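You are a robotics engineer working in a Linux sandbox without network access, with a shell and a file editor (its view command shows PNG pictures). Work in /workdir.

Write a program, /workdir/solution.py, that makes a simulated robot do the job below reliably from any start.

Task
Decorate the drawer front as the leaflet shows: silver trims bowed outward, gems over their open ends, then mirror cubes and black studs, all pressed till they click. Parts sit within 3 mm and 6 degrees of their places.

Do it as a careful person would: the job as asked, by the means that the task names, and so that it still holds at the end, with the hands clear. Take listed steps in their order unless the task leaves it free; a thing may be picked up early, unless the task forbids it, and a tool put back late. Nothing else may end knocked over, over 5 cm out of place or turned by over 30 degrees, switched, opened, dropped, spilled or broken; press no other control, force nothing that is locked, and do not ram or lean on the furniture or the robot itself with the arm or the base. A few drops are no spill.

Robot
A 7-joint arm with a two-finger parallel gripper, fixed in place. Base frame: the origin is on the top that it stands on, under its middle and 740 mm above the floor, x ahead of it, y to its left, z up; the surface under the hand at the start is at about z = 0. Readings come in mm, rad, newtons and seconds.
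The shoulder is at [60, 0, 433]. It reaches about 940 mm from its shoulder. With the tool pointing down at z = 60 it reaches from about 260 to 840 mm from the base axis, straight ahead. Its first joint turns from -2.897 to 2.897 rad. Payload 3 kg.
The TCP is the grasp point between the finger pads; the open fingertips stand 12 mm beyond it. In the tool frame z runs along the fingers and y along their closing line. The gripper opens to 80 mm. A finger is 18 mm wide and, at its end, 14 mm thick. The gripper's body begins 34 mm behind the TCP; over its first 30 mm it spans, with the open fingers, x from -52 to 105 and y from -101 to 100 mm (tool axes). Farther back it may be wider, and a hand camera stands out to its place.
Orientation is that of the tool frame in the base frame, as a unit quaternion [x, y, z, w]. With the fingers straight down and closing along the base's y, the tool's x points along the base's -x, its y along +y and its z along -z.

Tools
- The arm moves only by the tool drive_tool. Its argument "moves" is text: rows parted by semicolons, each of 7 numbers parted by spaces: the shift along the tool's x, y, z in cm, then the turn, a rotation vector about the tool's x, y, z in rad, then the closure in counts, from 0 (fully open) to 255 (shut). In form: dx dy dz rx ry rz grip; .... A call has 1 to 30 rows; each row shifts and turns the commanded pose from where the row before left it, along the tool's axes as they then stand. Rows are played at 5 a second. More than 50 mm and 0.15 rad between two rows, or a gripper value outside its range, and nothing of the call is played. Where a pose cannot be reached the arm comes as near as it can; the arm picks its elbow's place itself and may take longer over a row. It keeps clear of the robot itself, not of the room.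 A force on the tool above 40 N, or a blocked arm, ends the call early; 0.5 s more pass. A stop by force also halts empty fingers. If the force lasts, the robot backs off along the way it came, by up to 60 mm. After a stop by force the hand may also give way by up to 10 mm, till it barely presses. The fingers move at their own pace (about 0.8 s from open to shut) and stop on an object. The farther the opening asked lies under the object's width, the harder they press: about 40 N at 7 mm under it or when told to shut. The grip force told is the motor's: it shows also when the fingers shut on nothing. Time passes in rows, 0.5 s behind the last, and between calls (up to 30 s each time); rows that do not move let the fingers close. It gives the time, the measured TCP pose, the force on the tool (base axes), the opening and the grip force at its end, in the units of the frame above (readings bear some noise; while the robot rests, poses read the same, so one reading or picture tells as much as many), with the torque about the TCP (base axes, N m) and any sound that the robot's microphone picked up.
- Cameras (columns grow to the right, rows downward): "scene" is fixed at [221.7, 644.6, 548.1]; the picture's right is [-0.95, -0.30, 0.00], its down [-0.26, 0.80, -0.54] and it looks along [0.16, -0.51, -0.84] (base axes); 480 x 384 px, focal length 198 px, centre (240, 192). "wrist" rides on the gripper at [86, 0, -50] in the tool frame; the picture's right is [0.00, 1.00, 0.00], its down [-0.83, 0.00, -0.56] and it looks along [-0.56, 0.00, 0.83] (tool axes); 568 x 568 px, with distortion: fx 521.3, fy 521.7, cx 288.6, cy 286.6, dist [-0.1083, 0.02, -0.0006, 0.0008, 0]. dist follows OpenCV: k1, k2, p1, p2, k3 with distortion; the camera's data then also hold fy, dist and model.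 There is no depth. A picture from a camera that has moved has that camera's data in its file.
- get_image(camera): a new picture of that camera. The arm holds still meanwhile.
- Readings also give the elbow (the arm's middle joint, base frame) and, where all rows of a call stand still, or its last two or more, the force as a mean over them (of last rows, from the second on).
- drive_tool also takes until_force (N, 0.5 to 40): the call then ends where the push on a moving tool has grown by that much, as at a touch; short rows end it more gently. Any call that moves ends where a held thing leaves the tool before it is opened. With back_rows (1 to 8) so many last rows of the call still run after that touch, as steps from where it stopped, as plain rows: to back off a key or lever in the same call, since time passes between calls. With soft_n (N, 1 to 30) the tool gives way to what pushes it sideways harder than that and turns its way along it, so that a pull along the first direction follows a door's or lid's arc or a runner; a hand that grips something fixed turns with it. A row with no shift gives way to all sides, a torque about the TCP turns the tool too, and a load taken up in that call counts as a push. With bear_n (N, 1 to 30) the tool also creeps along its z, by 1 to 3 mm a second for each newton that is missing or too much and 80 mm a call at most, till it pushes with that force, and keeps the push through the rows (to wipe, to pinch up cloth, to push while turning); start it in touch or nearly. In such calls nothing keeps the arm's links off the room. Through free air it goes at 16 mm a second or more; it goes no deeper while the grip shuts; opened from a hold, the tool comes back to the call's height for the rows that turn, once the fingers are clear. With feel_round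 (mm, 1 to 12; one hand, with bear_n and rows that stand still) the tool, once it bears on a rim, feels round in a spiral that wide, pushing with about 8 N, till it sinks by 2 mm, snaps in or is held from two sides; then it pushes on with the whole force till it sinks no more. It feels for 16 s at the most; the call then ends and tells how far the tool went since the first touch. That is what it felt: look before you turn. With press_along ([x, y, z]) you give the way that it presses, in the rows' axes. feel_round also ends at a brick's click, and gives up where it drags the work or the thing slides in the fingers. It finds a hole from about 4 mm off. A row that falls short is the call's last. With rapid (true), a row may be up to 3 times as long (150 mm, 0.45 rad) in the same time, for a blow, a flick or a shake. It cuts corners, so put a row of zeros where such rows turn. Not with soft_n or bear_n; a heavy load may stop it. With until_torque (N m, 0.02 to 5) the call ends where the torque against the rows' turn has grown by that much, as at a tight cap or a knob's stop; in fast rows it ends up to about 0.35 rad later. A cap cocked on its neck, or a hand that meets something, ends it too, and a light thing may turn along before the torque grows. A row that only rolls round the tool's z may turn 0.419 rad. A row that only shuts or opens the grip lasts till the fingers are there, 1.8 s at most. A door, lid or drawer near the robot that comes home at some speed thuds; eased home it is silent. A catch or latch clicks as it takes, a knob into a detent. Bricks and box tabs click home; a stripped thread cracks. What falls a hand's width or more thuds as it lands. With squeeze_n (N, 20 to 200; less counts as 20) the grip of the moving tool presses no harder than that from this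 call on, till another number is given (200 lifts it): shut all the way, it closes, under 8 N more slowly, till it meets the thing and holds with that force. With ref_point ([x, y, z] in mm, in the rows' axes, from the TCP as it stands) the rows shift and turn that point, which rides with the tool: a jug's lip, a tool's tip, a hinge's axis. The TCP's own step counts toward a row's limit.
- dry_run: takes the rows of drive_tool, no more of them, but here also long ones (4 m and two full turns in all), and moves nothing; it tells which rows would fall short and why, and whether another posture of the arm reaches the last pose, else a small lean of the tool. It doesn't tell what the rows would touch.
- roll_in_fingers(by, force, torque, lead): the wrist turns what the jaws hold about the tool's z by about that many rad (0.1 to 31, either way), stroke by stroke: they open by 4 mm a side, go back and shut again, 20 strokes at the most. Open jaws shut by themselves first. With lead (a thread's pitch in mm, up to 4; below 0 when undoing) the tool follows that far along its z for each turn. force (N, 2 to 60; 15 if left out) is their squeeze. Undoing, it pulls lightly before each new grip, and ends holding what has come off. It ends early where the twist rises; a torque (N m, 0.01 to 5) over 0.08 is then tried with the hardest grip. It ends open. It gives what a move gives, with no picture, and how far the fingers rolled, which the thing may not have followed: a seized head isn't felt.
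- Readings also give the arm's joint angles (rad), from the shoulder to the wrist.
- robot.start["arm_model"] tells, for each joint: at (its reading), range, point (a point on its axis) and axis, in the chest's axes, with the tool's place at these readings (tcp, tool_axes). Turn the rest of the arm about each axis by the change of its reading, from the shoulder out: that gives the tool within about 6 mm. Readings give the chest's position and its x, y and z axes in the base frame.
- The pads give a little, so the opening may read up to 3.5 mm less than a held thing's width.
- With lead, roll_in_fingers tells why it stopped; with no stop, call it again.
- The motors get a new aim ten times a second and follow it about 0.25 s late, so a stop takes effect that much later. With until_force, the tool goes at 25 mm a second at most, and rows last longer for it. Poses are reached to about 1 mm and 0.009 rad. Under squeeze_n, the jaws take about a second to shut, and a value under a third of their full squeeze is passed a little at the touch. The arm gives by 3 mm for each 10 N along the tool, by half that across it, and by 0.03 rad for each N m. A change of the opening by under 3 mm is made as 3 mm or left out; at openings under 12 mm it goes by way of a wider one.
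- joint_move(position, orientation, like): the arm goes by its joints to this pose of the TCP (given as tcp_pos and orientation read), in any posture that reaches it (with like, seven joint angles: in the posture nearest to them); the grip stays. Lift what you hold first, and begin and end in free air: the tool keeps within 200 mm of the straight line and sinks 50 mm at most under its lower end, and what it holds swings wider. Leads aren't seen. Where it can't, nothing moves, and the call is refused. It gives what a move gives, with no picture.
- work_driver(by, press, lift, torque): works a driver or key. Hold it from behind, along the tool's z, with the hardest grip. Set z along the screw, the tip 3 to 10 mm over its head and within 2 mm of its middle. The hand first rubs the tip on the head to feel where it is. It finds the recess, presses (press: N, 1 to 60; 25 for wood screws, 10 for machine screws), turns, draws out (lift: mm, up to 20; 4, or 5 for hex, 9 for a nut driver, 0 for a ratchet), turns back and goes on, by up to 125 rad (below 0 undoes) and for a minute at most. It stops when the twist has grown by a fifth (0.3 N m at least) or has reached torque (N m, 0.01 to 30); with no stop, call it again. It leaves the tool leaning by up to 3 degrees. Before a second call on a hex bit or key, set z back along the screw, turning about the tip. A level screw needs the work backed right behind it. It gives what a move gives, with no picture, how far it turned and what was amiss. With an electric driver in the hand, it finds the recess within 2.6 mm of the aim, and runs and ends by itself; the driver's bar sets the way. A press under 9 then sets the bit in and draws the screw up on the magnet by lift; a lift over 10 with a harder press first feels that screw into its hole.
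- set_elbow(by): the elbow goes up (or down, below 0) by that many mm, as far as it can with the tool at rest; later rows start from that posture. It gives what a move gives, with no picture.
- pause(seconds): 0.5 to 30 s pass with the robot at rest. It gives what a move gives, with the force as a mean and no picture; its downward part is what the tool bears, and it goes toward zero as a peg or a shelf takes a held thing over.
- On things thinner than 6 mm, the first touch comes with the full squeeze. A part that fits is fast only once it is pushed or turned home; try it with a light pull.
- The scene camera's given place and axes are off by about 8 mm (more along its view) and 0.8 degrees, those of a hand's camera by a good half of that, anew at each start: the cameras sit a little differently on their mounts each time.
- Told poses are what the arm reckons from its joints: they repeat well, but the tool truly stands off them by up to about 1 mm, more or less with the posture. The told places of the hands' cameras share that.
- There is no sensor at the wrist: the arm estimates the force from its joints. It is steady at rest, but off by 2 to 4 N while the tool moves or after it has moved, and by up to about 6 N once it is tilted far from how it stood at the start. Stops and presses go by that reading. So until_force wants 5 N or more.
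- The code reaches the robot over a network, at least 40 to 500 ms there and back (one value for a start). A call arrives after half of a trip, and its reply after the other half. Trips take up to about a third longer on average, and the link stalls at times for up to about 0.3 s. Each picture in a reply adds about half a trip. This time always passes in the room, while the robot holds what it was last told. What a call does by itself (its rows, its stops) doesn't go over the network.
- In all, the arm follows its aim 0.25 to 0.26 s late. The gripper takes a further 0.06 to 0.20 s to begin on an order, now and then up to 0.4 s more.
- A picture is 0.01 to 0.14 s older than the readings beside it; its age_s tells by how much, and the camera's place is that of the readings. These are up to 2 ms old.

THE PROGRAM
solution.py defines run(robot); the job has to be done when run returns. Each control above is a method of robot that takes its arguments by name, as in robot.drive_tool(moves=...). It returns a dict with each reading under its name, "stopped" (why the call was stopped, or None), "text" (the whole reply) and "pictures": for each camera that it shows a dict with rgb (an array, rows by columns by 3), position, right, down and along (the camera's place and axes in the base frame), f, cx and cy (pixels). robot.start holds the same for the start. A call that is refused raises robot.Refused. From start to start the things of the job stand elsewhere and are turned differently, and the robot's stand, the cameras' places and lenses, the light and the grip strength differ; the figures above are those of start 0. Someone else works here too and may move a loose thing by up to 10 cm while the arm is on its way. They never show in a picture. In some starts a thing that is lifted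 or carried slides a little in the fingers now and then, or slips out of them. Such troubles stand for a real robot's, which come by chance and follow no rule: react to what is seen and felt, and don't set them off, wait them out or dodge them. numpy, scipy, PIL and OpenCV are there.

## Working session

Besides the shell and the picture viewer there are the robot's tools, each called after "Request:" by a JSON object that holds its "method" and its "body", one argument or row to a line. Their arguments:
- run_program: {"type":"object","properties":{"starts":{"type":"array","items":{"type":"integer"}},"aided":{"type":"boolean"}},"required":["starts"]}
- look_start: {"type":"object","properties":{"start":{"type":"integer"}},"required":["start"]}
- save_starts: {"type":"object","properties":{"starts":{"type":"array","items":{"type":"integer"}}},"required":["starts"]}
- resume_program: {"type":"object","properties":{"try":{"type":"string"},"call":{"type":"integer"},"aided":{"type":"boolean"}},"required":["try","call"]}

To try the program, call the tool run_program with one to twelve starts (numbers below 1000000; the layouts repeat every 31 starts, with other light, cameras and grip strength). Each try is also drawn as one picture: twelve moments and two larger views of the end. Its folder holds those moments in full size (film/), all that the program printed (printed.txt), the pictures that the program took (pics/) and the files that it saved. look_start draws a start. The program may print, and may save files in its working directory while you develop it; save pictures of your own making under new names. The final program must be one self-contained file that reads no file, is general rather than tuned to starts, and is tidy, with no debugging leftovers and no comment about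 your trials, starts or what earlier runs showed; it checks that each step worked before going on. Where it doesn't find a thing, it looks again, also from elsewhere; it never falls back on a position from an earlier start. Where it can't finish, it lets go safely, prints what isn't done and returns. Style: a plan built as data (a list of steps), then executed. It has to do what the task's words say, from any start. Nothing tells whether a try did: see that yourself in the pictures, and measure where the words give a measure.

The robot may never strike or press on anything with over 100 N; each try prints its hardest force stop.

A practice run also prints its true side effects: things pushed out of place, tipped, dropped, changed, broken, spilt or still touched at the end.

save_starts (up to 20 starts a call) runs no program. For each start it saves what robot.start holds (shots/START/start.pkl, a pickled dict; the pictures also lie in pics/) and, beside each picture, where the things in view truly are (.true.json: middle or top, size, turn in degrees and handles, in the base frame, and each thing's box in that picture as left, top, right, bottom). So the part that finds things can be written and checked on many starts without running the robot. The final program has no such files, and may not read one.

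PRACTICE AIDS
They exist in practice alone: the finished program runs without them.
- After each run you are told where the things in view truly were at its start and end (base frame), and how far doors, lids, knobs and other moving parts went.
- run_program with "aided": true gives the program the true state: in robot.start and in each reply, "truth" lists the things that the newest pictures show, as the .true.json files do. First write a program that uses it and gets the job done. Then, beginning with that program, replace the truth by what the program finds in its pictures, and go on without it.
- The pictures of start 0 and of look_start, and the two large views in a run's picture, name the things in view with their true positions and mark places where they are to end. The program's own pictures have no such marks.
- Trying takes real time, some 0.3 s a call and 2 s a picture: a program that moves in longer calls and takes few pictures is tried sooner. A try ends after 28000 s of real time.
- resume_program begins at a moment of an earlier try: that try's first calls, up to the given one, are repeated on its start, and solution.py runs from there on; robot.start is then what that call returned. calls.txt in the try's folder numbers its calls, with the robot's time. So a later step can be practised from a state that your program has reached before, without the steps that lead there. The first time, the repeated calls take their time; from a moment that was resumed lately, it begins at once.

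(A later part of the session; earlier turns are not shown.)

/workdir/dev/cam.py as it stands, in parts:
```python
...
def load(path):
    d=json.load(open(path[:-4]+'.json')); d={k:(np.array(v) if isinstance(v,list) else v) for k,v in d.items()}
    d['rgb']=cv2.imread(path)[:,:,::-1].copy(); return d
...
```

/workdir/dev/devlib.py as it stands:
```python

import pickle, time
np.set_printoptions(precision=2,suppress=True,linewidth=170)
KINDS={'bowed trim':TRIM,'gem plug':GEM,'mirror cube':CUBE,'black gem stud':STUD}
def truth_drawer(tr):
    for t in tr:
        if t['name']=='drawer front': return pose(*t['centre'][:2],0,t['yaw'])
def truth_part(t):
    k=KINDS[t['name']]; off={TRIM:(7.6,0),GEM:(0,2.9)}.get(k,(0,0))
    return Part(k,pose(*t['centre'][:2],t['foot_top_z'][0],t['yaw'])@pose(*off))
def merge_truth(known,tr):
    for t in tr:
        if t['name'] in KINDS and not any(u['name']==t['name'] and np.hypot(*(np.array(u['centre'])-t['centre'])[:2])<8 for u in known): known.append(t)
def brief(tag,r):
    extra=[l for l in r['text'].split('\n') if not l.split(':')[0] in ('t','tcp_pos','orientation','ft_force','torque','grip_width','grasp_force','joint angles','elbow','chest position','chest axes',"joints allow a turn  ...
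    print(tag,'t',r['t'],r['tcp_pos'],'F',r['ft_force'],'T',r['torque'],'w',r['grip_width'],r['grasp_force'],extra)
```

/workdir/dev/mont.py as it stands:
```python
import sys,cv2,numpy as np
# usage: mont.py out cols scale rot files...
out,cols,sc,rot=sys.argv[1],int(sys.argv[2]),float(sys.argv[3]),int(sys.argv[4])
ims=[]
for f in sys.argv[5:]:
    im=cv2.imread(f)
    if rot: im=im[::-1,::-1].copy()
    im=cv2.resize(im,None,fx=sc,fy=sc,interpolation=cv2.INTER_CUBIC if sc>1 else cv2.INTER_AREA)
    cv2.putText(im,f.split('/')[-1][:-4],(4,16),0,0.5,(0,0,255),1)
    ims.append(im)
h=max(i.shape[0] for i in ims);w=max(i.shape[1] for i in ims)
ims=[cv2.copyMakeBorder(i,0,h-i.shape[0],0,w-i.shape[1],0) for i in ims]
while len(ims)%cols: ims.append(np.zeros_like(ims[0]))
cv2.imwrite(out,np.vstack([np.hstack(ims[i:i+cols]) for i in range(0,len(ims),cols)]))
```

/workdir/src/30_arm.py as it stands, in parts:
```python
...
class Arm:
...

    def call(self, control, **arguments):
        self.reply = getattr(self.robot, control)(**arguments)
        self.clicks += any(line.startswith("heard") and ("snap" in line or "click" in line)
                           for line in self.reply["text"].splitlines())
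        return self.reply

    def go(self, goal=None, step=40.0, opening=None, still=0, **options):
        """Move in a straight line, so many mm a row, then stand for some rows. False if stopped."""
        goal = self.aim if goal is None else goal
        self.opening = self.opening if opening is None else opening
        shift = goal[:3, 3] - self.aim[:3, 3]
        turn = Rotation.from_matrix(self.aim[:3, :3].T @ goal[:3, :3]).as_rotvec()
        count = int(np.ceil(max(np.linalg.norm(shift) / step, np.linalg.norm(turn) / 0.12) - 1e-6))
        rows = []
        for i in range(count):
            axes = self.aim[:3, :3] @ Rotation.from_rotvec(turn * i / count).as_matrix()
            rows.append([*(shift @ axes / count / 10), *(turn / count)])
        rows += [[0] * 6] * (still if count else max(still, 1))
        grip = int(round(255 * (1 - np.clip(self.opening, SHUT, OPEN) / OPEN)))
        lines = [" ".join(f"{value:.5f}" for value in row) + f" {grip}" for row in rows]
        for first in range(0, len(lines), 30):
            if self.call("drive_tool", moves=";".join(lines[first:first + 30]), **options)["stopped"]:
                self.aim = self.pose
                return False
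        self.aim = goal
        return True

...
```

Request:
{"method": "run_program", "body": {
  "starts": [5],
  "aided": true
}}

```text
start 5: the program crashed; ended at 3 s after 2 calls; force stops 0; side effects: none; picture: runs/010_start5/film.png
truly, at the start (base frame, mm): bowed trim middle [234.0, 645.0, 22.0], turned -94.0 degrees; bowed trim middle [235.0, 42.0, 22.0], turned 4.0 degrees; gem plug middle [413.0, 611.0, 25.0], turned 81.0 degrees; gem plug middle [425.0, 739.0, 25.0], turned 139.0 degrees; gem plug middle [422.0, -17.0, 25.0], turned -66.0 degrees; gem plug middle [268.0, -119.0, 18.0], turned -150.0 degrees; mirror cube middle [430.0, 534.0, 22.0], turned -165.0 degrees; mirror cube middle [422.0, 437.0, 22.0], turned 154.0 degrees; mirror cube middle [410.0, 230.0, 22.0], turned -88.0 degrees; mirror cube middle [410.0, 135.0, 22.0], turned -26.0 degrees; black gem stud middle [225.0, -40.0, 19.0], turned -90.0 degrees; drawer front middle [260.0, 345.0, 24.0], turned -90.0 degrees; green project board middle [305.0, 345.0, 13.0], turned -90.0 degrees; leaflet middle [580.0, 335.0, 133.0], turned -90.0 degrees
truly, at the end (base frame, mm): bowed trim middle [234.0, 645.0, 22.0], turned -94.0 degrees; bowed trim middle [235.0, 42.0, 22.0], turned 4.0 degrees; gem plug middle [413.0, 611.0, 25.0], turned 81.0 degrees; gem plug middle [425.0, 739.0, 25.0], turned 139.0 degrees; gem plug middle [422.0, -17.0, 25.0], turned -66.0 degrees; gem plug middle [268.0, -119.0, 18.0], turned -150.0 degrees; mirror cube middle [430.0, 534.0, 22.0], turned -165.0 degrees; mirror cube middle [422.0, 437.0, 22.0], turned 154.0 degrees; mirror cube middle [410.0, 230.0, 22.0], turned -88.0 degrees; mirror cube middle [410.0, 135.0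, 22.0], turned -26.0 degrees; black gem stud middle [225.0, 730.0, 19.0], turned -90.0 degrees; black gem stud middle [225.0, -40.0, 19.0], turned -90.0 degrees
  swing dt 2.8 dq 1.21 miss 0.02 [0.88 0.88 0.36 1.22 0.37 0.97 1.6 ]
Traceback (most recent call last):
  File "solution.py", line 530, in run
    if a.aim_camera(placed(D,(x,40,10)),380): shot('survey')
                                              ~~~~^^^^^^^^^^
  File "solution.py", line 527, in shot
    r=a.call('get_image',camera='wrist'); merge_truth(known,r['truth']); shots.append((tag,r['pictures']['wrist'],a.pose)); print(tag,a.pose[:3,3],a.pose[:3,2])
                                                                                                                  ^^^^^^
  File "solution.py", line 359, in pose
    frame = pose(*self.reply["tcp_pos"])
                  ~~~~~~~~~~^^^^^^^^^^^
KeyError: 'tcp_pos'
```

```bash
cd /workdir; python - <<'EOF'
s=open('src/30_arm.py').read()
old=s[s.index("    def call(self"):s.index("    def go(self")]
new='''    def call(self, control, **arguments):
        """Use a control, keep its readings and count the clicks that are heard."""
        reply = getattr(self.robot, control)(**arguments)
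        if "tcp_pos" in reply:
            self.reply = reply
        self.clicks += any(line.startswith("heard") and ("snap" in line or "click" in line)
                           for line in reply["text"].splitlines())
        return reply

'''
open('src/30_arm.py','w').write(s.replace(old,new))
EOF
cat src/10_head.py src/20_kin.py src/30_arm.py dev/devlib.py dev/exp.py > solution.py
```

```text
(no output)
```

Request:
{"method": "run_program", "body": {
  "starts": [5],
  "aided": true
}}

```text
start 5: the program ran to its end; ended at 59 s after 39 calls; force stops 0; side effects: none; picture: runs/011_start5/film.png
truly, at the start (base frame, mm): bowed trim middle [234.0, 645.0, 22.0], turned -94.0 degrees; bowed trim middle [235.0, 42.0, 22.0], turned 4.0 degrees; gem plug middle [413.0, 611.0, 25.0], turned 81.0 degrees; gem plug middle [425.0, 739.0, 25.0], turned 139.0 degrees; gem plug middle [422.0, -17.0, 25.0], turned -66.0 degrees; gem plug middle [268.0, -119.0, 18.0], turned -150.0 degrees; mirror cube middle [430.0, 534.0, 22.0], turned -165.0 degrees; mirror cube middle [422.0, 437.0, 22.0], turned 154.0 degrees; mirror cube middle [410.0, 230.0, 22.0], turned -88.0 degrees; mirror cube middle [410.0, 135.0, 22.0], turned -26.0 degrees; black gem stud middle [225.0, -40.0, 19.0], turned -90.0 degrees; drawer front middle [260.0, 345.0, 24.0], turned -90.0 degrees; green project board middle [305.0, 345.0, 13.0], turned -90.0 degrees; leaflet middle [580.0, 335.0, 133.0], turned -90.0 degrees
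truly, at the end (base frame, mm): bowed trim middle [235.0, 42.0, 22.0], turned 4.0 degrees; gem plug middle [422.0, -17.0, 25.0], turned -66.0 degrees; gem plug middle [268.0, -119.0, 18.0], turned -150.0 degrees; mirror cube middle [410.0, 135.0, 22.0], turned -26.0 degrees; black gem stud middle [225.0, -40.0, 19.0], turned -90.0 degrees; green project board middle [305.0, 345.0, 13.0], turned -90.0 degrees; leaflet middle [580.0, 335.0, 133.0], turned -90.0 degrees; drawer front middle [260.0, 345.0, 24.0], turned -90.0 degrees
 156.1] [ 0.06 -0.06 -1.  ]
  swing dt 3.0 dq 1.18 miss 0.01 [ 1.42  0.84 -0.13  1.53 -0.15  1.32 -0.37]
cal [252.8 557.  150.4] [ 0.1  -0.55 -0.83]
  swing dt 2.8 dq 1.32 miss 0.01 [1.16 0.48 0.06 2.2  0.1  0.5  0.95]
cal [239.2 511.1 156.2] [-0.08 -0.01 -1.  ]
12 [('gem plug', [268.0, -119.0, 18.0], 70)]
  swing dt 2.6 dq 0.79 miss 0.00 [ 0.39  0.35 -0.01  2.44  0.02  0.67  0.45]
  swing dt 2.1 dq 0.78 miss 0.01 [-0.39  0.33 -0.06  2.65 -0.06  0.75 -0.05]
('close', {'name': 'gem plug', 'centre': [268.0, -119.0, 18.0], 'size': [40.0, 38.0, 31.0], 'yaw': -150.0, 'tilt': 70, 'foot_top_z': [-11.0, 47.0]}) [ 307.8 -134.   118.3] [-0.52  0.19 -0.83]
  swing dt 5.0 dq 2.92 miss 0.06 [-0.73  0.29  0.14  2.88 -0.06  0.23 -2.98]
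('slant', {'name': 'gem plug', 'centre': [268.0, -119.0, 18.0], 'size': [40.0, 38.0, 31.0], 'yaw': -150.0, 'tilt': 70, 'foot_top_z': [-11.0, 47.0]}) [ 293.1 -140.   103. ] [-0.2   0.17 -0.97]
  swing dt 5.0 dq 2.93 miss 0.01 [-0.24  0.24 -0.03  2.86  0.09  0.64 -0.01]
('close', {'name': 'black gem stud', 'centre': [225.0, -40.0, 19.0], 'size': [20.0, 20.0, 18.0], 'yaw': -90.0, 'tilt': 0, 'foot_top_z': [10.0, 28.0]}) [265.1 -54.6 119.3] [-0.52  0.19 -0.83]
  swing dt 3.6 dq 1.90 miss 0.02 [-0.07  0.51  0.41  2.78  1.99 -0.32  0.78]
('slant', {'name': 'black gem stud', 'centre': [225.0, -40.0, 19.0], 'size': [20.0, 20.0, 18.0], 'yaw': -90.0, 'tilt': 0, 'foot_top_z': [10.0, 28.0]}) [250.1 -18.7 104.1] [-0.2  -0.17 -0.97]
  swing dt 3.5 dq 1.84 miss 0.02 [ 0.16  0.24 -0.    2.83  0.14  0.66  0.02]
('close', {'name': 'bowed trim', 'centre': [235.0, 42.0, 22.0], 'size': [42.0, 100.0, 24.0], 'yaw': 4.0, 'tilt': 0, 'foot_top_z': [10.0, 34.0]}) [277.8  42.  122.2] [-0.56 -0.   -0.83]
  swing dt 3.3 dq 1.61 miss 0.01 [ 0.36  0.51  0.51  2.85  1.74 -0.39  0.88]
('slant', {'name': 'bowed trim', 'centre': [235.0, 42.0, 22.0], 'size': [42.0, 100.0, 24.0], 'yaw': 4.0, 'tilt': 0, 'foot_top_z': [10.0, 34.0]}) [240.4  74.  107.1] [-0.04 -0.25 -0.97]
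  swing dt 3.0 dq 1.46 miss 0.01 [0.03 0.5  0.16 2.3  0.28 0.89 0.3 ]
('close', {'name': 'mirror cube', 'centre': [410.0, 135.0, 22.0], 'size': [24.0, 24.0, 24.0], 'yaw': -26.0, 'tilt': 0, 'foot_top_z': [10.0, 35.0]}) [450.  119.8 122.9] [-0.53  0.19 -0.83]
  swing dt 2.4 dq 0.96 miss 0.02 [ 0.48  0.36 -0.03  2.74  0.24  0.04  1.26]
('slant', {'name': 'mirror cube', 'centre': [410.0, 135.0, 22.0], 'size': [24.0, 24.0, 24.0], 'yaw': -26.0, 'tilt': 0, 'foot_top_z': [10.0, 35.0]}) [404.8 143.3 112.7] [ 0.  0. -1.]
```

```bash
cd /workdir; ls runs/011_start5; grep -c REFUSED runs/011_start5/printed.txt; python dev/mont.py dev/a.png 5 0.68 0 $(ls runs/011_start5/pics/*wrist.png)
```

```text
calls.txt
data.pkl
film
film.png
pics
printed.txt
solution.py
0
```

View /workdir/dev/a.png

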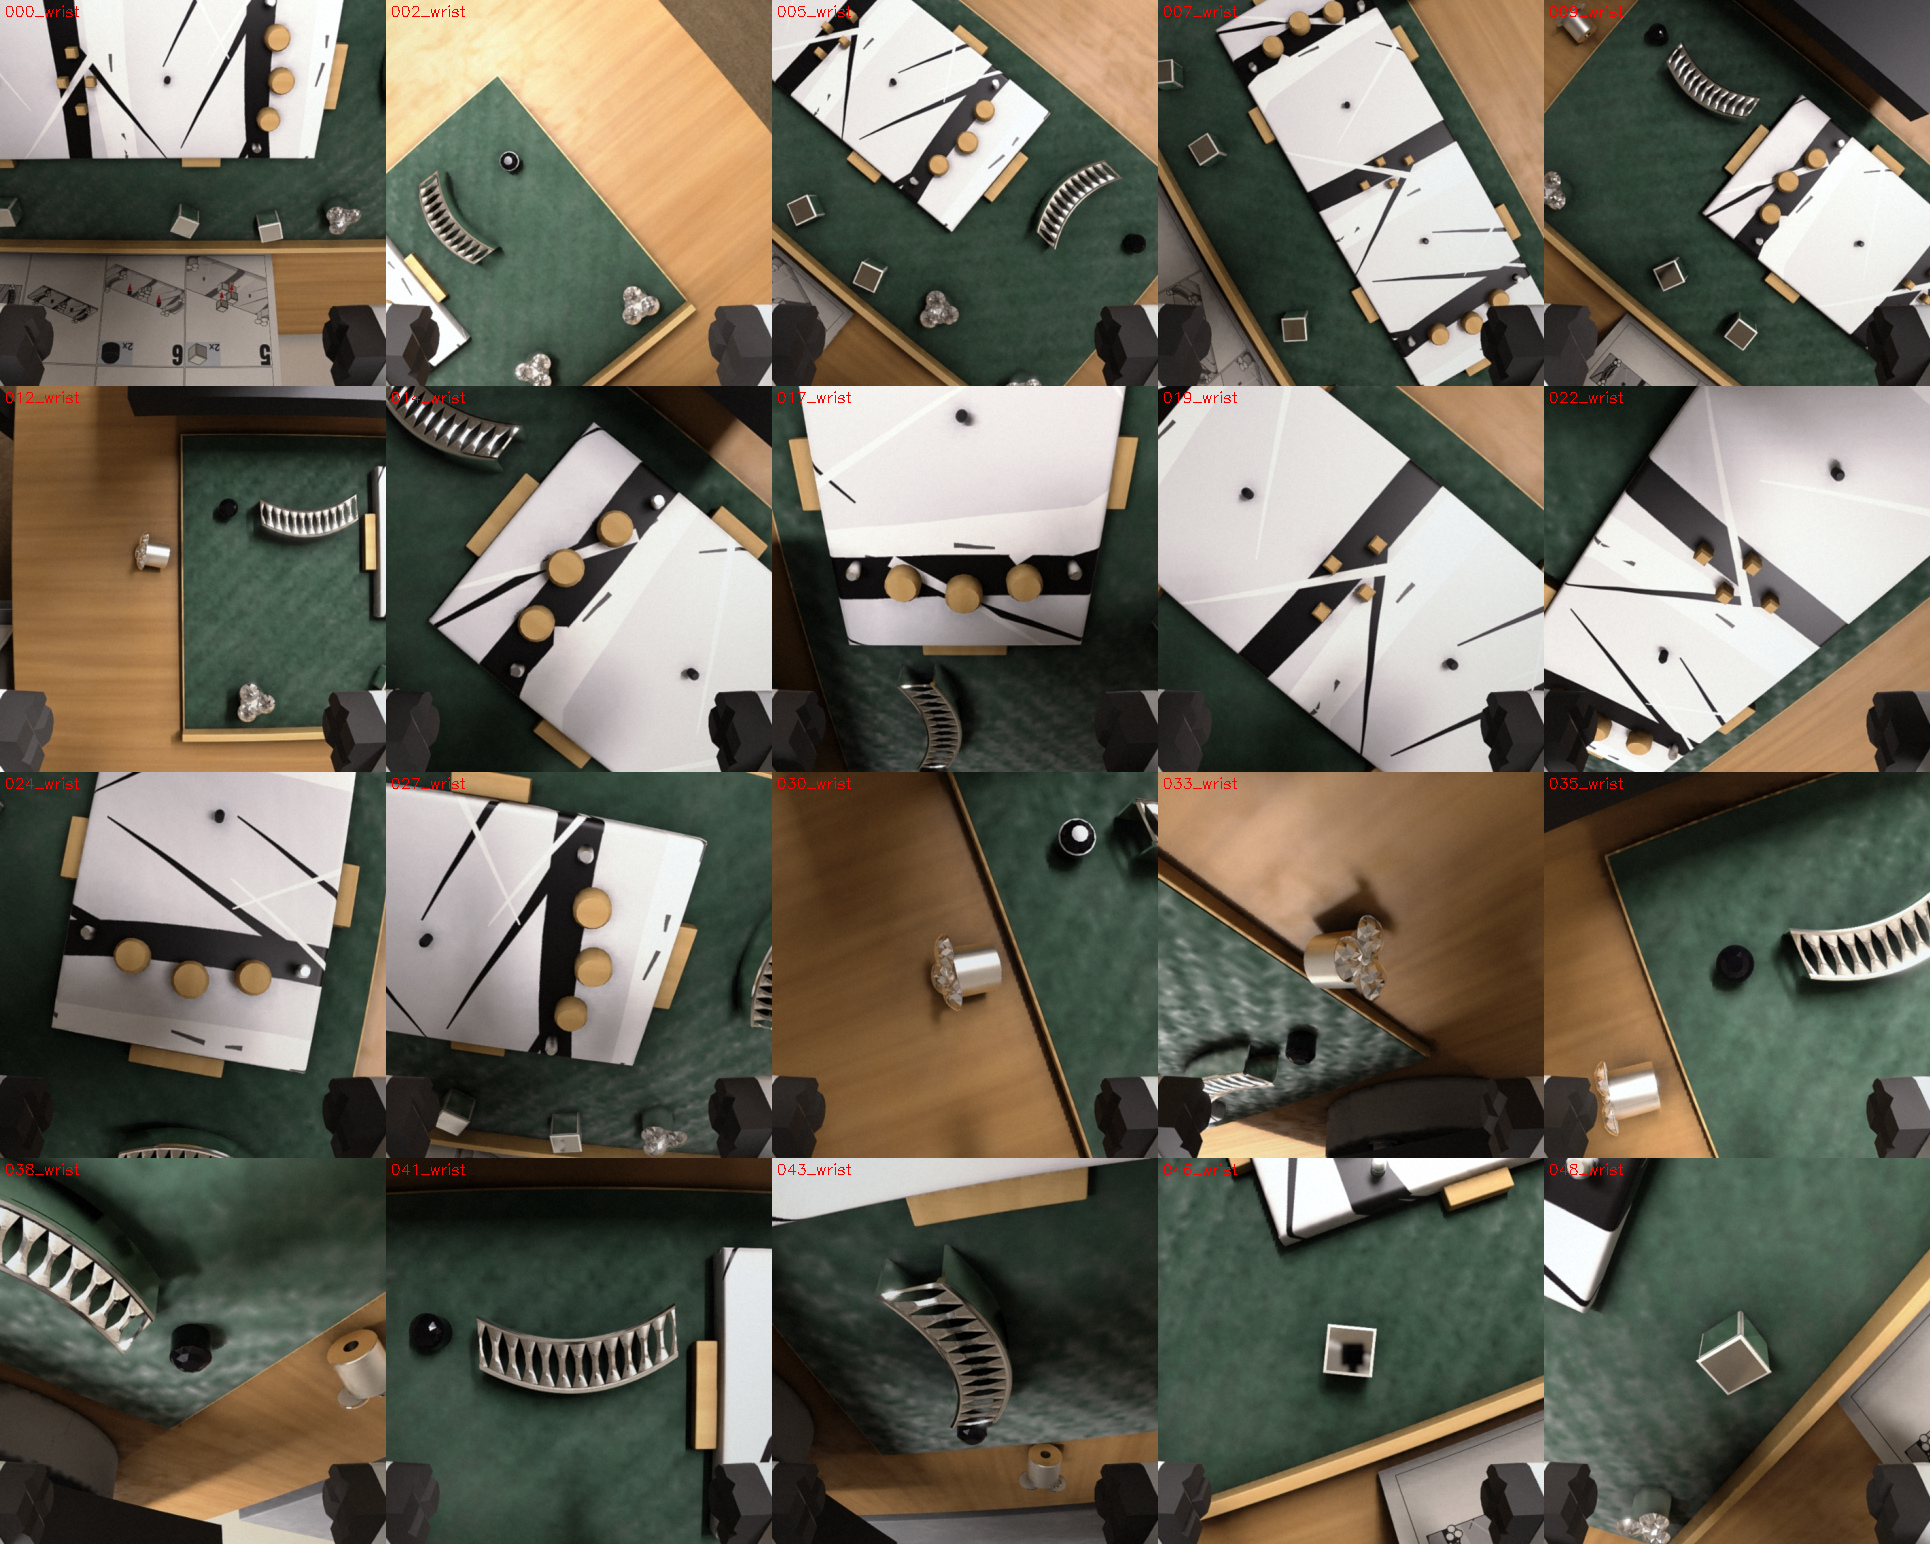

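```bash
cd /workdir; cat >> dev/devlib.py <<'EOF'
import builtins
_log=None
def print(*a,**k):
    global _log
    if _log is None: _log=open('log.txt','w')
    builtins.print(*a,**k,file=_log,flush=True)
EOF
cat src/10_head.py src/20_kin.py src/30_arm.py dev/devlib.py dev/exp.py > solution.py
```

```text
(no output)
```

Request:
{"method": "run_program", "body": {
  "starts": [0,1,2,3,4,6,7,8,9,10,11,12],
  "aided": true
}}

```text
start 0: the program ran to its end; ended at 46 s after 38 calls; force stops 0; side effects: none; picture: runs/012_start0/film.png
truly, at the start (base frame, mm): bowed trim middle [234.0, 545.0, 22.0], turned -94.0 degrees; bowed trim middle [236.0, -55.0, 22.0], turned -86.0 degrees; gem plug middle [390.0, 444.0, 25.0], turned -95.0 degrees; gem plug middle [430.0, 607.0, 25.0], turned -61.0 degrees; gem plug middle [449.0, -26.0, 25.0], turned 123.0 degrees; gem plug middle [410.0, -94.0, 25.0], turned 3.0 degrees; mirror cube middle [420.0, 510.0, 22.0], turned -121.0 degrees; mirror cube middle [401.0, 335.0, 22.0], turned 90.0 degrees; mirror cube middle [402.0, 92.0, 22.0], turned 95.0 degrees; mirror cube middle [401.0, 30.0, 22.0], turned 85.0 degrees; black gem stud middle [255.0, 654.0, 19.0], turned 57.0 degrees; drawer front middle [260.0, 245.0, 24.0], turned -90.0 degrees; green project board middle [305.0, 245.0, 13.0], turned -90.0 degrees
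truly, at the end (base frame, mm): bowed trim middle [234.0, 545.0, 22.0], turned -94.0 degrees; bowed trim middle [236.0, -55.0, 22.0], turned -86.0 degrees; gem plug middle [390.0, 444.0, 25.0], turned -95.0 degrees; gem plug middle [430.0, 607.0, 25.0], turned -61.0 degrees; mirror cube middle [420.0, 510.0, 22.0], turned -121.0 degrees; black gem stud middle [255.0, 654.0, 19.0], turned 57.0 degrees; green project board middle [305.0, 245.0, 13.0], turned -90.0 degrees; leaflet middle [577.0, 245.0, 133.0], turned -90.0 degrees; drawer front middle [260.0, 245.0, 24.0], turned -90.0 degrees

start 1: the program ran to its end; ended at 45 s after 38 calls; force stops 0; side effects: none; picture: runs/012_start1/film.png
truly, at the start (base frame, mm): bowed trim middle [234.0, 695.0, 22.0], turned -94.0 degrees; bowed trim middle [236.0, 95.0, 22.0], turned -86.0 degrees; gem plug middle [406.0, 417.0, 25.0], turned -124.0 degrees; gem plug middle [398.0, 768.0, 25.0], turned -177.0 degrees; gem plug middle [354.0, 34.0, 25.0], turned -62.0 degrees; gem plug middle [446.0, 71.0, 25.0], turned -42.0 degrees; mirror cube middle [399.0, 579.0, 22.0], turned -178.0 degrees; mirror cube middle [404.0, 475.0, 22.0], turned 110.0 degrees; mirror cube middle [410.0, 280.0, 22.0], turned -88.0 degrees; mirror cube middle [410.0, 205.0, 22.0], turned -83.0 degrees; black gem stud middle [227.0, 801.0, 19.0], turned -93.0 degrees; black gem stud middle [225.0, 10.0, 19.0], turned -90.0 degrees; leaflet middle [577.0, 395.0, 133.0], turned -90.0 degrees; green project board middle [305.0, 395.0, 13.0], turned -90.0 degrees; drawer front middle [260.0, 395.0, 24.0], turned -90.0 degrees
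truly, at the end (base frame, mm): bowed trim middle [234.0, 695.0, 22.0], turned -94.0 degrees; bowed trim middle [236.0, 95.0, 22.0], turned -86.0 degrees; gem plug middle [406.0, 417.0, 25.0], turned -124.0 degrees; gem plug middle [398.0, 768.0, 25.0], turned -177.0 degrees; gem plug middle [354.0, 34.0, 25.0], turned -62.0 degrees; gem plug middle [446.0, 71.0, 25.0], turned -42.0 degrees; mirror cube middle [399.0, 579.0, 22.0], turned -178.0 degrees; mirror cube middle [404.0, 475.0, 22.0], turned 110.0 degrees; mirror cube middle [410.0, 280.0, 22.0], turned -88.0 degrees; mirror cube middle [410.0, 205.0, 22.0], turned -83.0 degrees; black gem stud middle [227.0, 801.0, 19.0], turned -93.0 degrees; black gem stud middle [225.0, 10.0, 19.0], turned -90.0 degrees; green project board middle [305.0, 395.0, 13.0], turned -90.0 degrees; leaflet middle [577.0, 395.0, 133.0], turned -90.0 degrees; drawer front middle [260.0, 395.0, 24.0], turned -90.0 degrees

start 2: the program ran to its end; ended at 51 s after 38 calls; force stops 0; side effects: none; picture: runs/012_start2/film.png
truly, at the start (base frame, mm): bowed trim middle [234.0, 645.0, 22.0], turned -94.0 degrees; bowed trim middle [236.0, 45.0, 22.0], turned -86.0 degrees; gem plug middle [398.0, 466.0, 25.0], turned -112.0 degrees; gem plug middle [297.0, 734.0, 25.0], turned -143.0 degrees; gem plug middle [352.0, 76.0, 25.0], turned 126.0 degrees; gem plug middle [431.0, 36.0, 25.0], turned -83.0 degrees; mirror cube middle [408.0, 553.0, 22.0], turned 23.0 degrees; mirror cube middle [399.0, 408.0, 22.0], turned 82.0 degrees; mirror cube middle [410.0, 230.0, 22.0], turned -88.0 degrees; mirror cube middle [398.0, 166.0, 22.0], turned -88.0 degrees; black gem stud middle [225.0, -40.0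, 19.0], turned -90.0 degrees; drawer front middle [260.0, 345.0, 24.0], turned -90.0 degrees; green project board middle [305.0, 345.0, 13.0], turned -90.0 degrees; leaflet middle [581.0, 336.0, 133.0], turned -91.0 degrees
truly, at the end (base frame, mm): bowed trim middle [234.0, 645.0, 22.0], turned -94.0 degrees; bowed trim middle [236.0, 45.0, 22.0], turned -86.0 degrees; gem plug middle [398.0, 466.0, 25.0], turned -112.0 degrees; gem plug middle [297.0, 734.0, 25.0], turned -143.0 degrees; gem plug middle [352.0, 76.0, 25.0], turned 126.0 degrees; gem plug middle [431.0, 36.0, 25.0], turned -83.0 degrees; mirror cube middle [408.0, 553.0, 22.0], turned 23.0 degrees; mirror cube middle [399.0, 408.0, 22.0], turned 82.0 degrees; mirror cube middle [410.0, 230.0, 22.0], turned -88.0 degrees; mirror cube middle [398.0, 166.0, 22.0], turned -88.0 degrees; black gem stud middle [225.0, -40.0, 19.0], turned -90.0 degrees; green project board middle [305.0, 345.0, 13.0], turned -90.0 degrees; leaflet middle [581.0, 336.0, 133.0], turned -91.0 degrees; drawer front middle [260.0, 345.0, 24.0], turned -90.0 degrees

start 3: the program ran to its end; ended at 76 s after 44 calls; force stops 0; side effects: none; picture: runs/012_start3/film.png
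truly, at the start (base frame, mm): bowed trim middle [586.0, 254.0, 22.0], turned -139.0 degrees; bowed trim middle [163.0, -170.0, 22.0], turned -131.0 degrees; gem plug middle [564.0, -57.0, 25.0], turned 41.0 degrees; gem plug middle [787.0, 164.0, 25.0], turned -144.0 degrees; gem plug middle [266.0, -324.0, 25.0], turned -132.0 degrees; gem plug middle [75.0, -267.0, 25.0], turned 56.0 degrees; mirror cube middle [653.0, 68.0, 22.0], turned -164.0 degrees; mirror cube middle [580.0, 0.0, 22.0], turned -138.0 degrees; mirror cube middle [397.0, -161.0, 22.0], turned -105.0 degrees; mirror cube middle [366.0, -207.0, 22.0], turned 89.0 degrees; black gem stud middle [696.0, 368.0, 9.0], turned 165.0 degrees; black gem stud middle [95.0, -223.0, 19.0], turned -135.0 degrees; drawer front middle [392.0, 25.0, 24.0], turned -135.0 degrees; green project board middle [424.0, -7.0, 13.0], turned -135.0 degrees
truly, at the end (base frame, mm): bowed trim middle [586.0, 254.0, 22.0], turned -139.0 degrees; bowed trim middle [163.0, -170.0, 22.0], turned -131.0 degrees; gem plug middle [564.0, -57.0, 25.0], turned 41.0 degrees; gem plug middle [787.0, 164.0, 25.0], turned -144.0 degrees; gem plug middle [266.0, -324.0, 25.0], turned -132.0 degrees; gem plug middle [75.0, -267.0, 25.0], turned 56.0 degrees; mirror cube middle [653.0, 68.0, 22.0], turned -164.0 degrees; mirror cube middle [580.0, 0.0, 22.0], turned -138.0 degrees; mirror cube middle [397.0, -161.0, 22.0], turned -105.0 degrees; mirror cube middle [366.0, -207.0, 22.0], turned 89.0 degrees; black gem stud middle [95.0, -223.0, 19.0], turned -135.0 degrees; green project board middle [424.0, -7.0, 13.0], turned -135.0 degrees; leaflet middle [637.0, -206.0, 133.0], turned -133.0 degrees; drawer front middle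 [392.0, 25.0, 24.0], turned -135.0 degrees

start 4: the program ran to its end; ended at 74 s after 44 calls; force stops 0; side effects: none; picture: runs/012_start4/film.png
truly, at the start (base frame, mm): bowed trim middle [234.0, 545.0, 22.0], turned -94.0 degrees; bowed trim middle [236.0, -55.0, 22.0], turned -86.0 degrees; gem plug middle [415.0, 583.0, 25.0], turned 66.0 degrees; gem plug middle [414.0, 649.0, 25.0], turned -33.0 degrees; gem plug middle [347.0, -233.0, 13.0], turned -7.0 degrees; gem plug middle [430.0, -138.0, 25.0], turned -106.0 degrees; mirror cube middle [398.0, 420.0, 22.0], turned 110.0 degrees; mirror cube middle [412.0, 264.0, 22.0], turned 128.0 degrees; mirror cube middle [394.0, 161.0, 22.0], turned -42.0 degrees; mirror cube middle [410.0, 55.0, 22.0], turned -83.0 degrees; black gem stud middle [238.0, 664.0, 19.0], turned -72.0 degrees; leaflet middle [577.0, 245.0, 133.0], turned -90.0 degrees; green project board middle [305.0, 245.0, 13.0], turned -90.0 degrees; drawer front middle [260.0, 245.0, 24.0], turned -90.0 degrees
truly, at the end (base frame, mm): bowed trim middle [234.0, 545.0, 22.0], turned -94.0 degrees; bowed trim middle [236.0, -55.0, 22.0], turned -86.0 degrees; gem plug middle [415.0, 583.0, 25.0], turned 66.0 degrees; gem plug middle [414.0, 649.0, 25.0], turned -33.0 degrees; gem plug middle [347.0, -233.0, 13.0], turned -7.0 degrees; gem plug middle [430.0, -138.0, 25.0], turned -106.0 degrees; mirror cube middle [398.0, 420.0, 22.0], turned 110.0 degrees; mirror cube middle [412.0, 264.0, 22.0], turned 128.0 degrees; mirror cube middle [394.0, 161.0, 22.0], turned -42.0 degrees; mirror cube middle [410.0, 55.0, 22.0], turned -83.0 degrees; black gem stud middle [238.0, 664.0, 19.0], turned -72.0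 degrees; green project board middle [305.0, 245.0, 13.0], turned -90.0 degrees; drawer front middle [260.0, 245.0, 24.0], turned -90.0 degrees; leaflet middle [588.0, 378.0, 133.0], turned -86.0 degrees

start 6: the program ran to its end; ended at 52 s after 39 calls; force stops 0; side effects: none; picture: runs/012_start6/film.png
truly, at the start (base frame, mm): bowed trim middle [216.0, 624.0, 22.0], turned -113.0 degrees; bowed trim middle [236.0, 45.0, 22.0], turned -86.0 degrees; gem plug middle [397.0, 638.0, 25.0], turned -23.0 degrees; gem plug middle [278.0, 746.0, 25.0], turned -97.0 degrees; gem plug middle [415.0, 40.0, 25.0], turned -78.0 degrees; gem plug middle [361.0, -30.0, 25.0], turned -43.0 degrees; mirror cube middle [410.0, 535.0, 22.0], turned -98.0 degrees; mirror cube middle [391.0, 414.0, 22.0], turned -51.0 degrees; mirror cube middle [392.0, 230.0, 22.0], turned -11.0 degrees; mirror cube middle [405.0, 127.0, 22.0], turned 126.0 degrees; black gem stud middle [211.0, 793.0, 9.0], turned -54.0 degrees; black gem stud middle [247.0, -52.0, 19.0], turned 51.0 degrees; drawer front middle [260.0, 345.0, 24.0], turned -90.0 degrees; green project board middle [305.0, 345.0, 13.0], turned -90.0 degrees
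truly, at the end (base frame, mm): bowed trim middle [216.0, 624.0, 22.0], turned -113.0 degrees; bowed trim middle [236.0, 45.0, 22.0], turned -86.0 degrees; gem plug middle [397.0, 638.0, 25.0], turned -23.0 degrees; gem plug middle [278.0, 746.0, 25.0], turned -97.0 degrees; gem plug middle [415.0, 40.0, 25.0], turned -78.0 degrees; gem plug middle [361.0, -30.0, 25.0], turned -43.0 degrees; mirror cube middle [410.0, 535.0, 22.0], turned -98.0 degrees; mirror cube middle [391.0, 414.0, 22.0], turned -51.0 degrees; mirror cube middle [392.0, 230.0, 22.0], turned -11.0 degrees; mirror cube middle [405.0, 127.0, 22.0], turned 126.0 degrees; black gem stud middle [211.0, 793.0, 9.0], turned -54.0 degrees; black gem stud middle [247.0, -52.0, 19.0], turned 51.0 degrees; green project board middle [305.0, 345.0, 13.0], turned -90.0 degrees; leaflet middle [577.0, 345.0, 133.0], turned -90.0 degrees; drawer front middle [260.0, 345.0, 24.0], turned -90.0 degrees

start 7: the program ran to its end; ended at 51 s after 38 calls; force stops 0; side effects: none; picture: runs/012_start7/film.png
truly, at the start (base frame, mm): bowed trim middle [234.0, 595.0, 22.0], turned -94.0 degrees; bowed trim middle [236.0, -5.0, 22.0], turned -86.0 degrees; gem plug middle [394.0, 296.0, 25.0], turned -140.0 degrees; gem plug middle [335.0, 715.0, 25.0], turned -2.0 degrees; gem plug middle [398.0, -9.0, 25.0], turned -146.0 degrees; gem plug middle [371.0, -112.0, 25.0], turned -111.0 degrees; mirror cube middle [416.0, 529.0, 22.0], turned 152.0 degrees; mirror cube middle [414.0, 357.0, 22.0], turned 43.0 degrees; mirror cube middle [429.0, 162.0, 22.0], turned 140.0 degrees; mirror cube middle [410.0, 105.0, 22.0], turned -83.0 degrees; black gem stud middle [251.0, 664.0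, 19.0], turned 39.0 degrees; drawer front middle [260.0, 295.0, 24.0], turned -90.0 degrees; green project board middle [305.0, 295.0, 13.0], turned -90.0 degrees; leaflet middle [577.0, 295.0, 133.0], turned -90.0 degrees
truly, at the end (base frame, mm): bowed trim middle [234.0, 595.0, 22.0], turned -94.0 degrees; bowed trim middle [236.0, -5.0, 22.0], turned -86.0 degrees; gem plug middle [394.0, 296.0, 25.0], turned -140.0 degrees; gem plug middle [335.0, 715.0, 25.0], turned -2.0 degrees; gem plug middle [398.0, -9.0, 25.0], turned -146.0 degrees; gem plug middle [371.0, -112.0, 25.0], turned -111.0 degrees; mirror cube middle [416.0, 529.0, 22.0], turned 152.0 degrees; mirror cube middle [414.0, 357.0, 22.0], turned 43.0 degrees; mirror cube middle [429.0, 162.0, 22.0], turned 140.0 degrees; mirror cube middle [410.0, 105.0, 22.0], turned -83.0 degrees; black gem stud middle [251.0, 664.0, 19.0], turned 39.0 degrees; green project board middle [305.0, 295.0, 13.0], turned -90.0 degrees; leaflet middle [577.0, 295.0, 133.0], turned -90.0 degrees; drawer front middle [260.0, 295.0, 24.0], turned -90.0 degrees

start 8: the program ran to its end; ended at 53 s after 38 calls; force stops 0; side effects: none; picture: runs/012_start8/film.png
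truly, at the start (base frame, mm): bowed trim middle [234.0, 545.0, 22.0], turned -94.0 degrees; bowed trim middle [236.0, -55.0, 22.0], turned -86.0 degrees; gem plug middle [407.0, 577.0, 25.0], turned 1.0 degrees; gem plug middle [428.0, 661.0, 25.0], turned 0.0 degrees; gem plug middle [415.0, -162.0, 25.0], turned -131.0 degrees; gem plug middle [406.0, -38.0, 25.0], turned -110.0 degrees; mirror cube middle [393.0, 483.0, 22.0], turned 164.0 degrees; mirror cube middle [410.0, 360.0, 22.0], turned -93.0 degrees; mirror cube middle [408.0, 145.0, 22.0], turned 54.0 degrees; mirror cube middle [410.0, 55.0, 22.0], turned -83.0 degrees; black gem stud middle [235.0, 725.0, 9.0], turned 2.0 degrees; leaflet middle [577.0, 245.0, 133.0], turned -90.0 degrees; green project board middle [305.0, 245.0, 13.0], turned -90.0 degrees; drawer front middle [260.0, 245.0, 24.0], turned -90.0 degrees
truly, at the end (base frame, mm): bowed trim middle [234.0, 545.0, 22.0], turned -94.0 degrees; bowed trim middle [236.0, -55.0, 22.0], turned -86.0 degrees; gem plug middle [407.0, 577.0, 25.0], turned 1.0 degrees; gem plug middle [428.0, 661.0, 25.0], turned 0.0 degrees; gem plug middle [415.0, -162.0, 25.0], turned -131.0 degrees; gem plug middle [406.0, -38.0, 25.0], turned -110.0 degrees; mirror cube middle [393.0, 483.0, 22.0], turned 164.0 degrees; mirror cube middle [410.0, 55.0, 22.0], turned -83.0 degrees; black gem stud middle [235.0, 725.0, 9.0], turned 2.0 degrees; green project board middle [305.0, 245.0, 13.0], turned -90.0 degrees; drawer front middle [260.0, 245.0, 24.0], turned -90.0 degrees; leaflet middle [577.0, 245.0, 133.0], turned -90.0 degrees

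start 9: the program ran to its end; ended at 57 s after 42 calls; force stops 0; side effects: none; picture: runs/012_start9/film.png
truly, at the start (base frame, mm): bowed trim middle [245.0, 660.0, 22.0], turned -14.0 degrees; bowed trim middle [236.0, 45.0, 22.0], turned -86.0 degrees; gem plug middle [406.0, 626.0, 25.0], turned 105.0 degrees; gem plug middle [406.0, 750.0, 25.0], turned 50.0 degrees; gem plug middle [307.0, -34.0, 25.0], turned 8.0 degrees; gem plug middle [273.0, -124.0, 13.0], turned 11.0 degrees; mirror cube middle [410.0, 535.0, 22.0], turned -98.0 degrees; mirror cube middle [413.0, 386.0, 22.0], turned 86.0 degrees; mirror cube middle [410.0, 230.0, 22.0], turned -88.0 degrees; mirror cube middle [417.0, 137.0, 22.0], turned 93.0 degrees; black gem stud middle [248.0, 774.0, 19.0], turned -119.0 degrees; black gem stud middle [225.0, -40.0, 19.0], turned -90.0 degrees; drawer front middle [260.0, 345.0, 24.0], turned -90.0 degrees; green project board middle [305.0, 345.0, 13.0], turned -90.0 degrees
truly, at the end (base frame, mm): bowed trim middle [245.0, 660.0, 22.0], turned -14.0 degrees; bowed trim middle [236.0, 45.0, 22.0], turned -86.0 degrees; gem plug middle [406.0, 626.0, 25.0], turned 105.0 degrees; gem plug middle [406.0, 750.0, 25.0], turned 50.0 degrees; gem plug middle [307.0, -34.0, 25.0], turned 8.0 degrees; gem plug middle [273.0, -124.0, 13.0], turned 11.0 degrees; mirror cube middle [410.0, 535.0, 22.0], turned -98.0 degrees; mirror cube middle [413.0, 386.0, 22.0], turned 86.0 degrees; mirror cube middle [410.0, 230.0, 22.0], turned -88.0 degrees; mirror cube middle [417.0, 137.0, 22.0], turned 93.0 degrees; black gem stud middle [248.0, 774.0, 19.0], turned -119.0 degrees; black gem stud middle [225.0, -40.0,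 19.0], turned -90.0 degrees; green project board middle [305.0, 345.0, 13.0], turned -90.0 degrees; leaflet middle [577.0, 345.0, 133.0], turned -90.0 degrees; drawer front middle [260.0, 345.0, 24.0], turned -90.0 degrees

start 10: the program ran to its end; ended at 63 s after 41 calls; force stops 0; side effects: none; picture: runs/012_start10/film.png
truly, at the start (base frame, mm): bowed trim middle [234.0, 645.0, 22.0], turned -94.0 degrees; bowed trim middle [236.0, 45.0, 22.0], turned -86.0 degrees; gem plug middle [364.0, 663.0, 25.0], turned 32.0 degrees; gem plug middle [408.0, 770.0, 25.0], turned 112.0 degrees; gem plug middle [399.0, 93.0, 25.0], turned -152.0 degrees; gem plug middle [432.0, -15.0, 25.0], turned -61.0 degrees; mirror cube middle [410.0, 535.0, 22.0], turned -98.0 degrees; mirror cube middle [404.0, 388.0, 22.0], turned -26.0 degrees; mirror cube middle [410.0, 230.0, 22.0], turned -88.0 degrees; mirror cube middle [410.0, 155.0, 22.0], turned -83.0 degrees; black gem stud middle [253.0, 715.0, 19.0], turned 116.0 degrees; black gem stud middle [225.0, -40.0, 19.0], turned -90.0 degrees; leaflet middle [577.0, 345.0, 133.0], turned -90.0 degrees; green project board middle [305.0, 345.0, 13.0], turned -90.0 degrees; drawer front middle [260.0, 345.0, 24.0], turned -90.0 degrees
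truly, at the end (base frame, mm): bowed trim middle [234.0, 645.0, 22.0], turned -94.0 degrees; bowed trim middle [236.0, 45.0, 22.0], turned -86.0 degrees; gem plug middle [364.0, 663.0, 25.0], turned 32.0 degrees; gem plug middle [408.0, 770.0, 25.0], turned 112.0 degrees; gem plug middle [399.0, 93.0, 25.0], turned -152.0 degrees; gem plug middle [432.0, -15.0, 25.0], turned -61.0 degrees; mirror cube middle [410.0, 535.0, 22.0], turned -98.0 degrees; mirror cube middle [404.0, 388.0, 22.0], turned -26.0 degrees; mirror cube middle [410.0, 230.0, 22.0], turned -88.0 degrees; mirror cube middle [410.0, 155.0, 22.0], turned -83.0 degrees; black gem stud middle [253.0, 715.0, 19.0], turned 116.0 degrees; black gem stud middle [225.0, -40.0, 19.0], turned -90.0 degrees; green project board middle [305.0, 345.0, 13.0], turned -90.0 degrees; leaflet middle [577.0, 345.0, 133.0], turned -90.0 degrees; drawer front middle [260.0, 345.0, 24.0], turned -90.0 degrees

start 11: the program ran to its end; ended at 49 s after 39 calls; force stops 0; side effects: none; picture: runs/012_start11/film.png
truly, at the start (base frame, mm): bowed trim middle [234.0, 645.0, 22.0], turned -94.0 degrees; bowed trim middle [236.0, 45.0, 22.0], turned -86.0 degrees; gem plug middle [398.0, 630.0, 25.0], turned -160.0 degrees; gem plug middle [299.0, 738.0, 25.0], turned -79.0 degrees; gem plug middle [421.0, 96.0, 25.0], turned -121.0 degrees; gem plug middle [370.0, -62.0, 25.0], turned 119.0 degrees; mirror cube middle [398.0, 570.0, 22.0], turned -159.0 degrees; mirror cube middle [393.0, 388.0, 22.0], turned -159.0 degrees; mirror cube middle [389.0, 260.0, 22.0], turned 44.0 degrees; mirror cube middle [400.0, 170.0, 22.0], turned 36.0 degrees; black gem stud middle [236.0, 716.0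, 19.0], turned -31.0 degrees; drawer front middle [260.0, 345.0, 24.0], turned -90.0 degrees
truly, at the end (base frame, mm): bowed trim middle [234.0, 645.0, 22.0], turned -94.0 degrees; bowed trim middle [236.0, 45.0, 22.0], turned -86.0 degrees; gem plug middle [398.0, 630.0, 25.0], turned -160.0 degrees; gem plug middle [299.0, 738.0, 25.0], turned -79.0 degrees; gem plug middle [421.0, 96.0, 25.0], turned -121.0 degrees; gem plug middle [370.0, -62.0, 25.0], turned 119.0 degrees; mirror cube middle [398.0, 570.0, 22.0], turned -159.0 degrees; black gem stud middle [236.0, 716.0, 19.0], turned -31.0 degrees; leaflet middle [577.0, 441.0, 133.0], turned -88.0 degrees; green project board middle [305.0, 345.0, 13.0], turned -90.0 degrees; drawer front middle [260.0, 345.0, 24.0], turned -90.0 degrees

start 12: the program ran to its end; ended at 52 s after 40 calls; force stops 0; side effects: none; picture: runs/012_start12/film.png
truly, at the start (base frame, mm): bowed trim middle [255.0, 609.0, 22.0], turned -126.0 degrees; bowed trim middle [236.0, -5.0, 22.0], turned -86.0 degrees; gem plug middle [445.0, 646.0, 25.0], turned -101.0 degrees; gem plug middle [373.0, 694.0, 25.0], turned -143.0 degrees; gem plug middle [432.0, 17.0, 25.0], turned -160.0 degrees; gem plug middle [284.0, -177.0, 13.0], turned -23.0 degrees; mirror cube middle [410.0, 554.0, 22.0], turned 94.0 degrees; mirror cube middle [416.0, 370.0, 22.0], turned -108.0 degrees; mirror cube middle [409.0, 203.0, 22.0], turned 151.0 degrees; mirror cube middle [415.0, 73.0, 22.0], turned 103.0 degrees; black gem stud middle [260.0, 706.0, 19.0], turned 148.0 degrees; leaflet middle [577.0, 295.0, 133.0], turned -90.0 degrees; green project board middle [305.0, 295.0, 13.0], turned -90.0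 degrees; drawer front middle [260.0, 295.0, 24.0], turned -90.0 degrees
truly, at the end (base frame, mm): bowed trim middle [255.0, 609.0, 22.0], turned -126.0 degrees; bowed trim middle [236.0, -5.0, 22.0], turned -86.0 degrees; gem plug middle [445.0, 646.0, 25.0], turned -101.0 degrees; gem plug middle [373.0, 694.0, 25.0], turned -143.0 degrees; gem plug middle [432.0, 17.0, 25.0], turned -160.0 degrees; gem plug middle [284.0, -177.0, 13.0], turned -23.0 degrees; mirror cube middle [410.0, 554.0, 22.0], turned 94.0 degrees; mirror cube middle [409.0, 203.0, 22.0], turned 151.0 degrees; black gem stud middle [260.0, 706.0, 19.0], turned 148.0 degrees; leaflet middle [580.0, 306.0, 133.0], turned -88.0 degrees; green project board middle [305.0, 295.0, 13.0], turned -90.0 degrees; drawer front middle [260.0, 295.0, 24.0], turned -90.0 degrees
```

```bash
cd /workdir; grep -E "REFUSED|NO VIEW|^1[0-9] \[" runs/012_*/log.txt | cut -c1-220; grep -h "swing" runs/012_*/log.txt | awk '{print $7}' | sort -n | tail -3
cat > dev/data.py <<'EOF'
import pickle,glob,re,sys,numpy as np
def sets(pattern='runs/01[1-9]_start*'):
    out={}
    for f in sorted(glob.glob('/workdir/'+pattern+'/data.pkl')):
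        out[int(re.search(r'start(\d+)',f).group(1))]=f
    return out
def get(s): return pickle.load(open(sets()[s],'rb'))
EOF
python - <<'EOF'
import sys; sys.path.insert(0,'dev')
import data,cv2,numpy as np
ims=[]
for s in sorted(data.sets()):
    d=data.get(s)
    for tag,p,T in d['shots']:
        if isinstance(tag,tuple) and (tag[1]['tilt']>3 or tag[1]['foot_top_z'][0]<8 or (tag[1]['name']=='gem plug' and s in(3,8,10,0))):
            im=p['rgb'][164:404,164:404,::-1].copy(); cv2.putText(im,f"{s} {tag[0]}",(2,14),0,.5,(0,0,255)); ims.append(im)
while len(ims)%8: ims.append(ims[0]*0)
cv2.imwrite('dev/a.png',np.vstack([np.hstack(ims[i:i+8]) for i in range(0,len(ims),8)]))
EOF
```

```text
runs/012_start0/log.txt:12 []
runs/012_start1/log.txt:12 []
runs/012_start10/log.txt:12 []
runs/012_start11/log.txt:12 []
runs/012_start12/log.txt:12 [('gem plug', [284.0, -177.0, 13.0], 83)]
runs/012_start2/log.txt:12 [('black gem stud', [212.0, 790.0, 9.0], 0)]
runs/012_start3/log.txt:12 [('black gem stud', [696.0, 368.0, 9.0], 0)]
runs/012_start4/log.txt:12 [('gem plug', [347.0, -233.0, 13.0], 83)]
runs/012_start6/log.txt:12 [('black gem stud', [211.0, 793.0, 9.0], 0)]
runs/012_start7/log.txt:12 []
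runs/012_start8/log.txt:12 [('black gem stud', [235.0, 725.0, 9.0], 0)]
runs/012_start9/log.txt:12 [('gem plug', [273.0, -124.0, 13.0], 83)]
0.16
0.28
0.51
```

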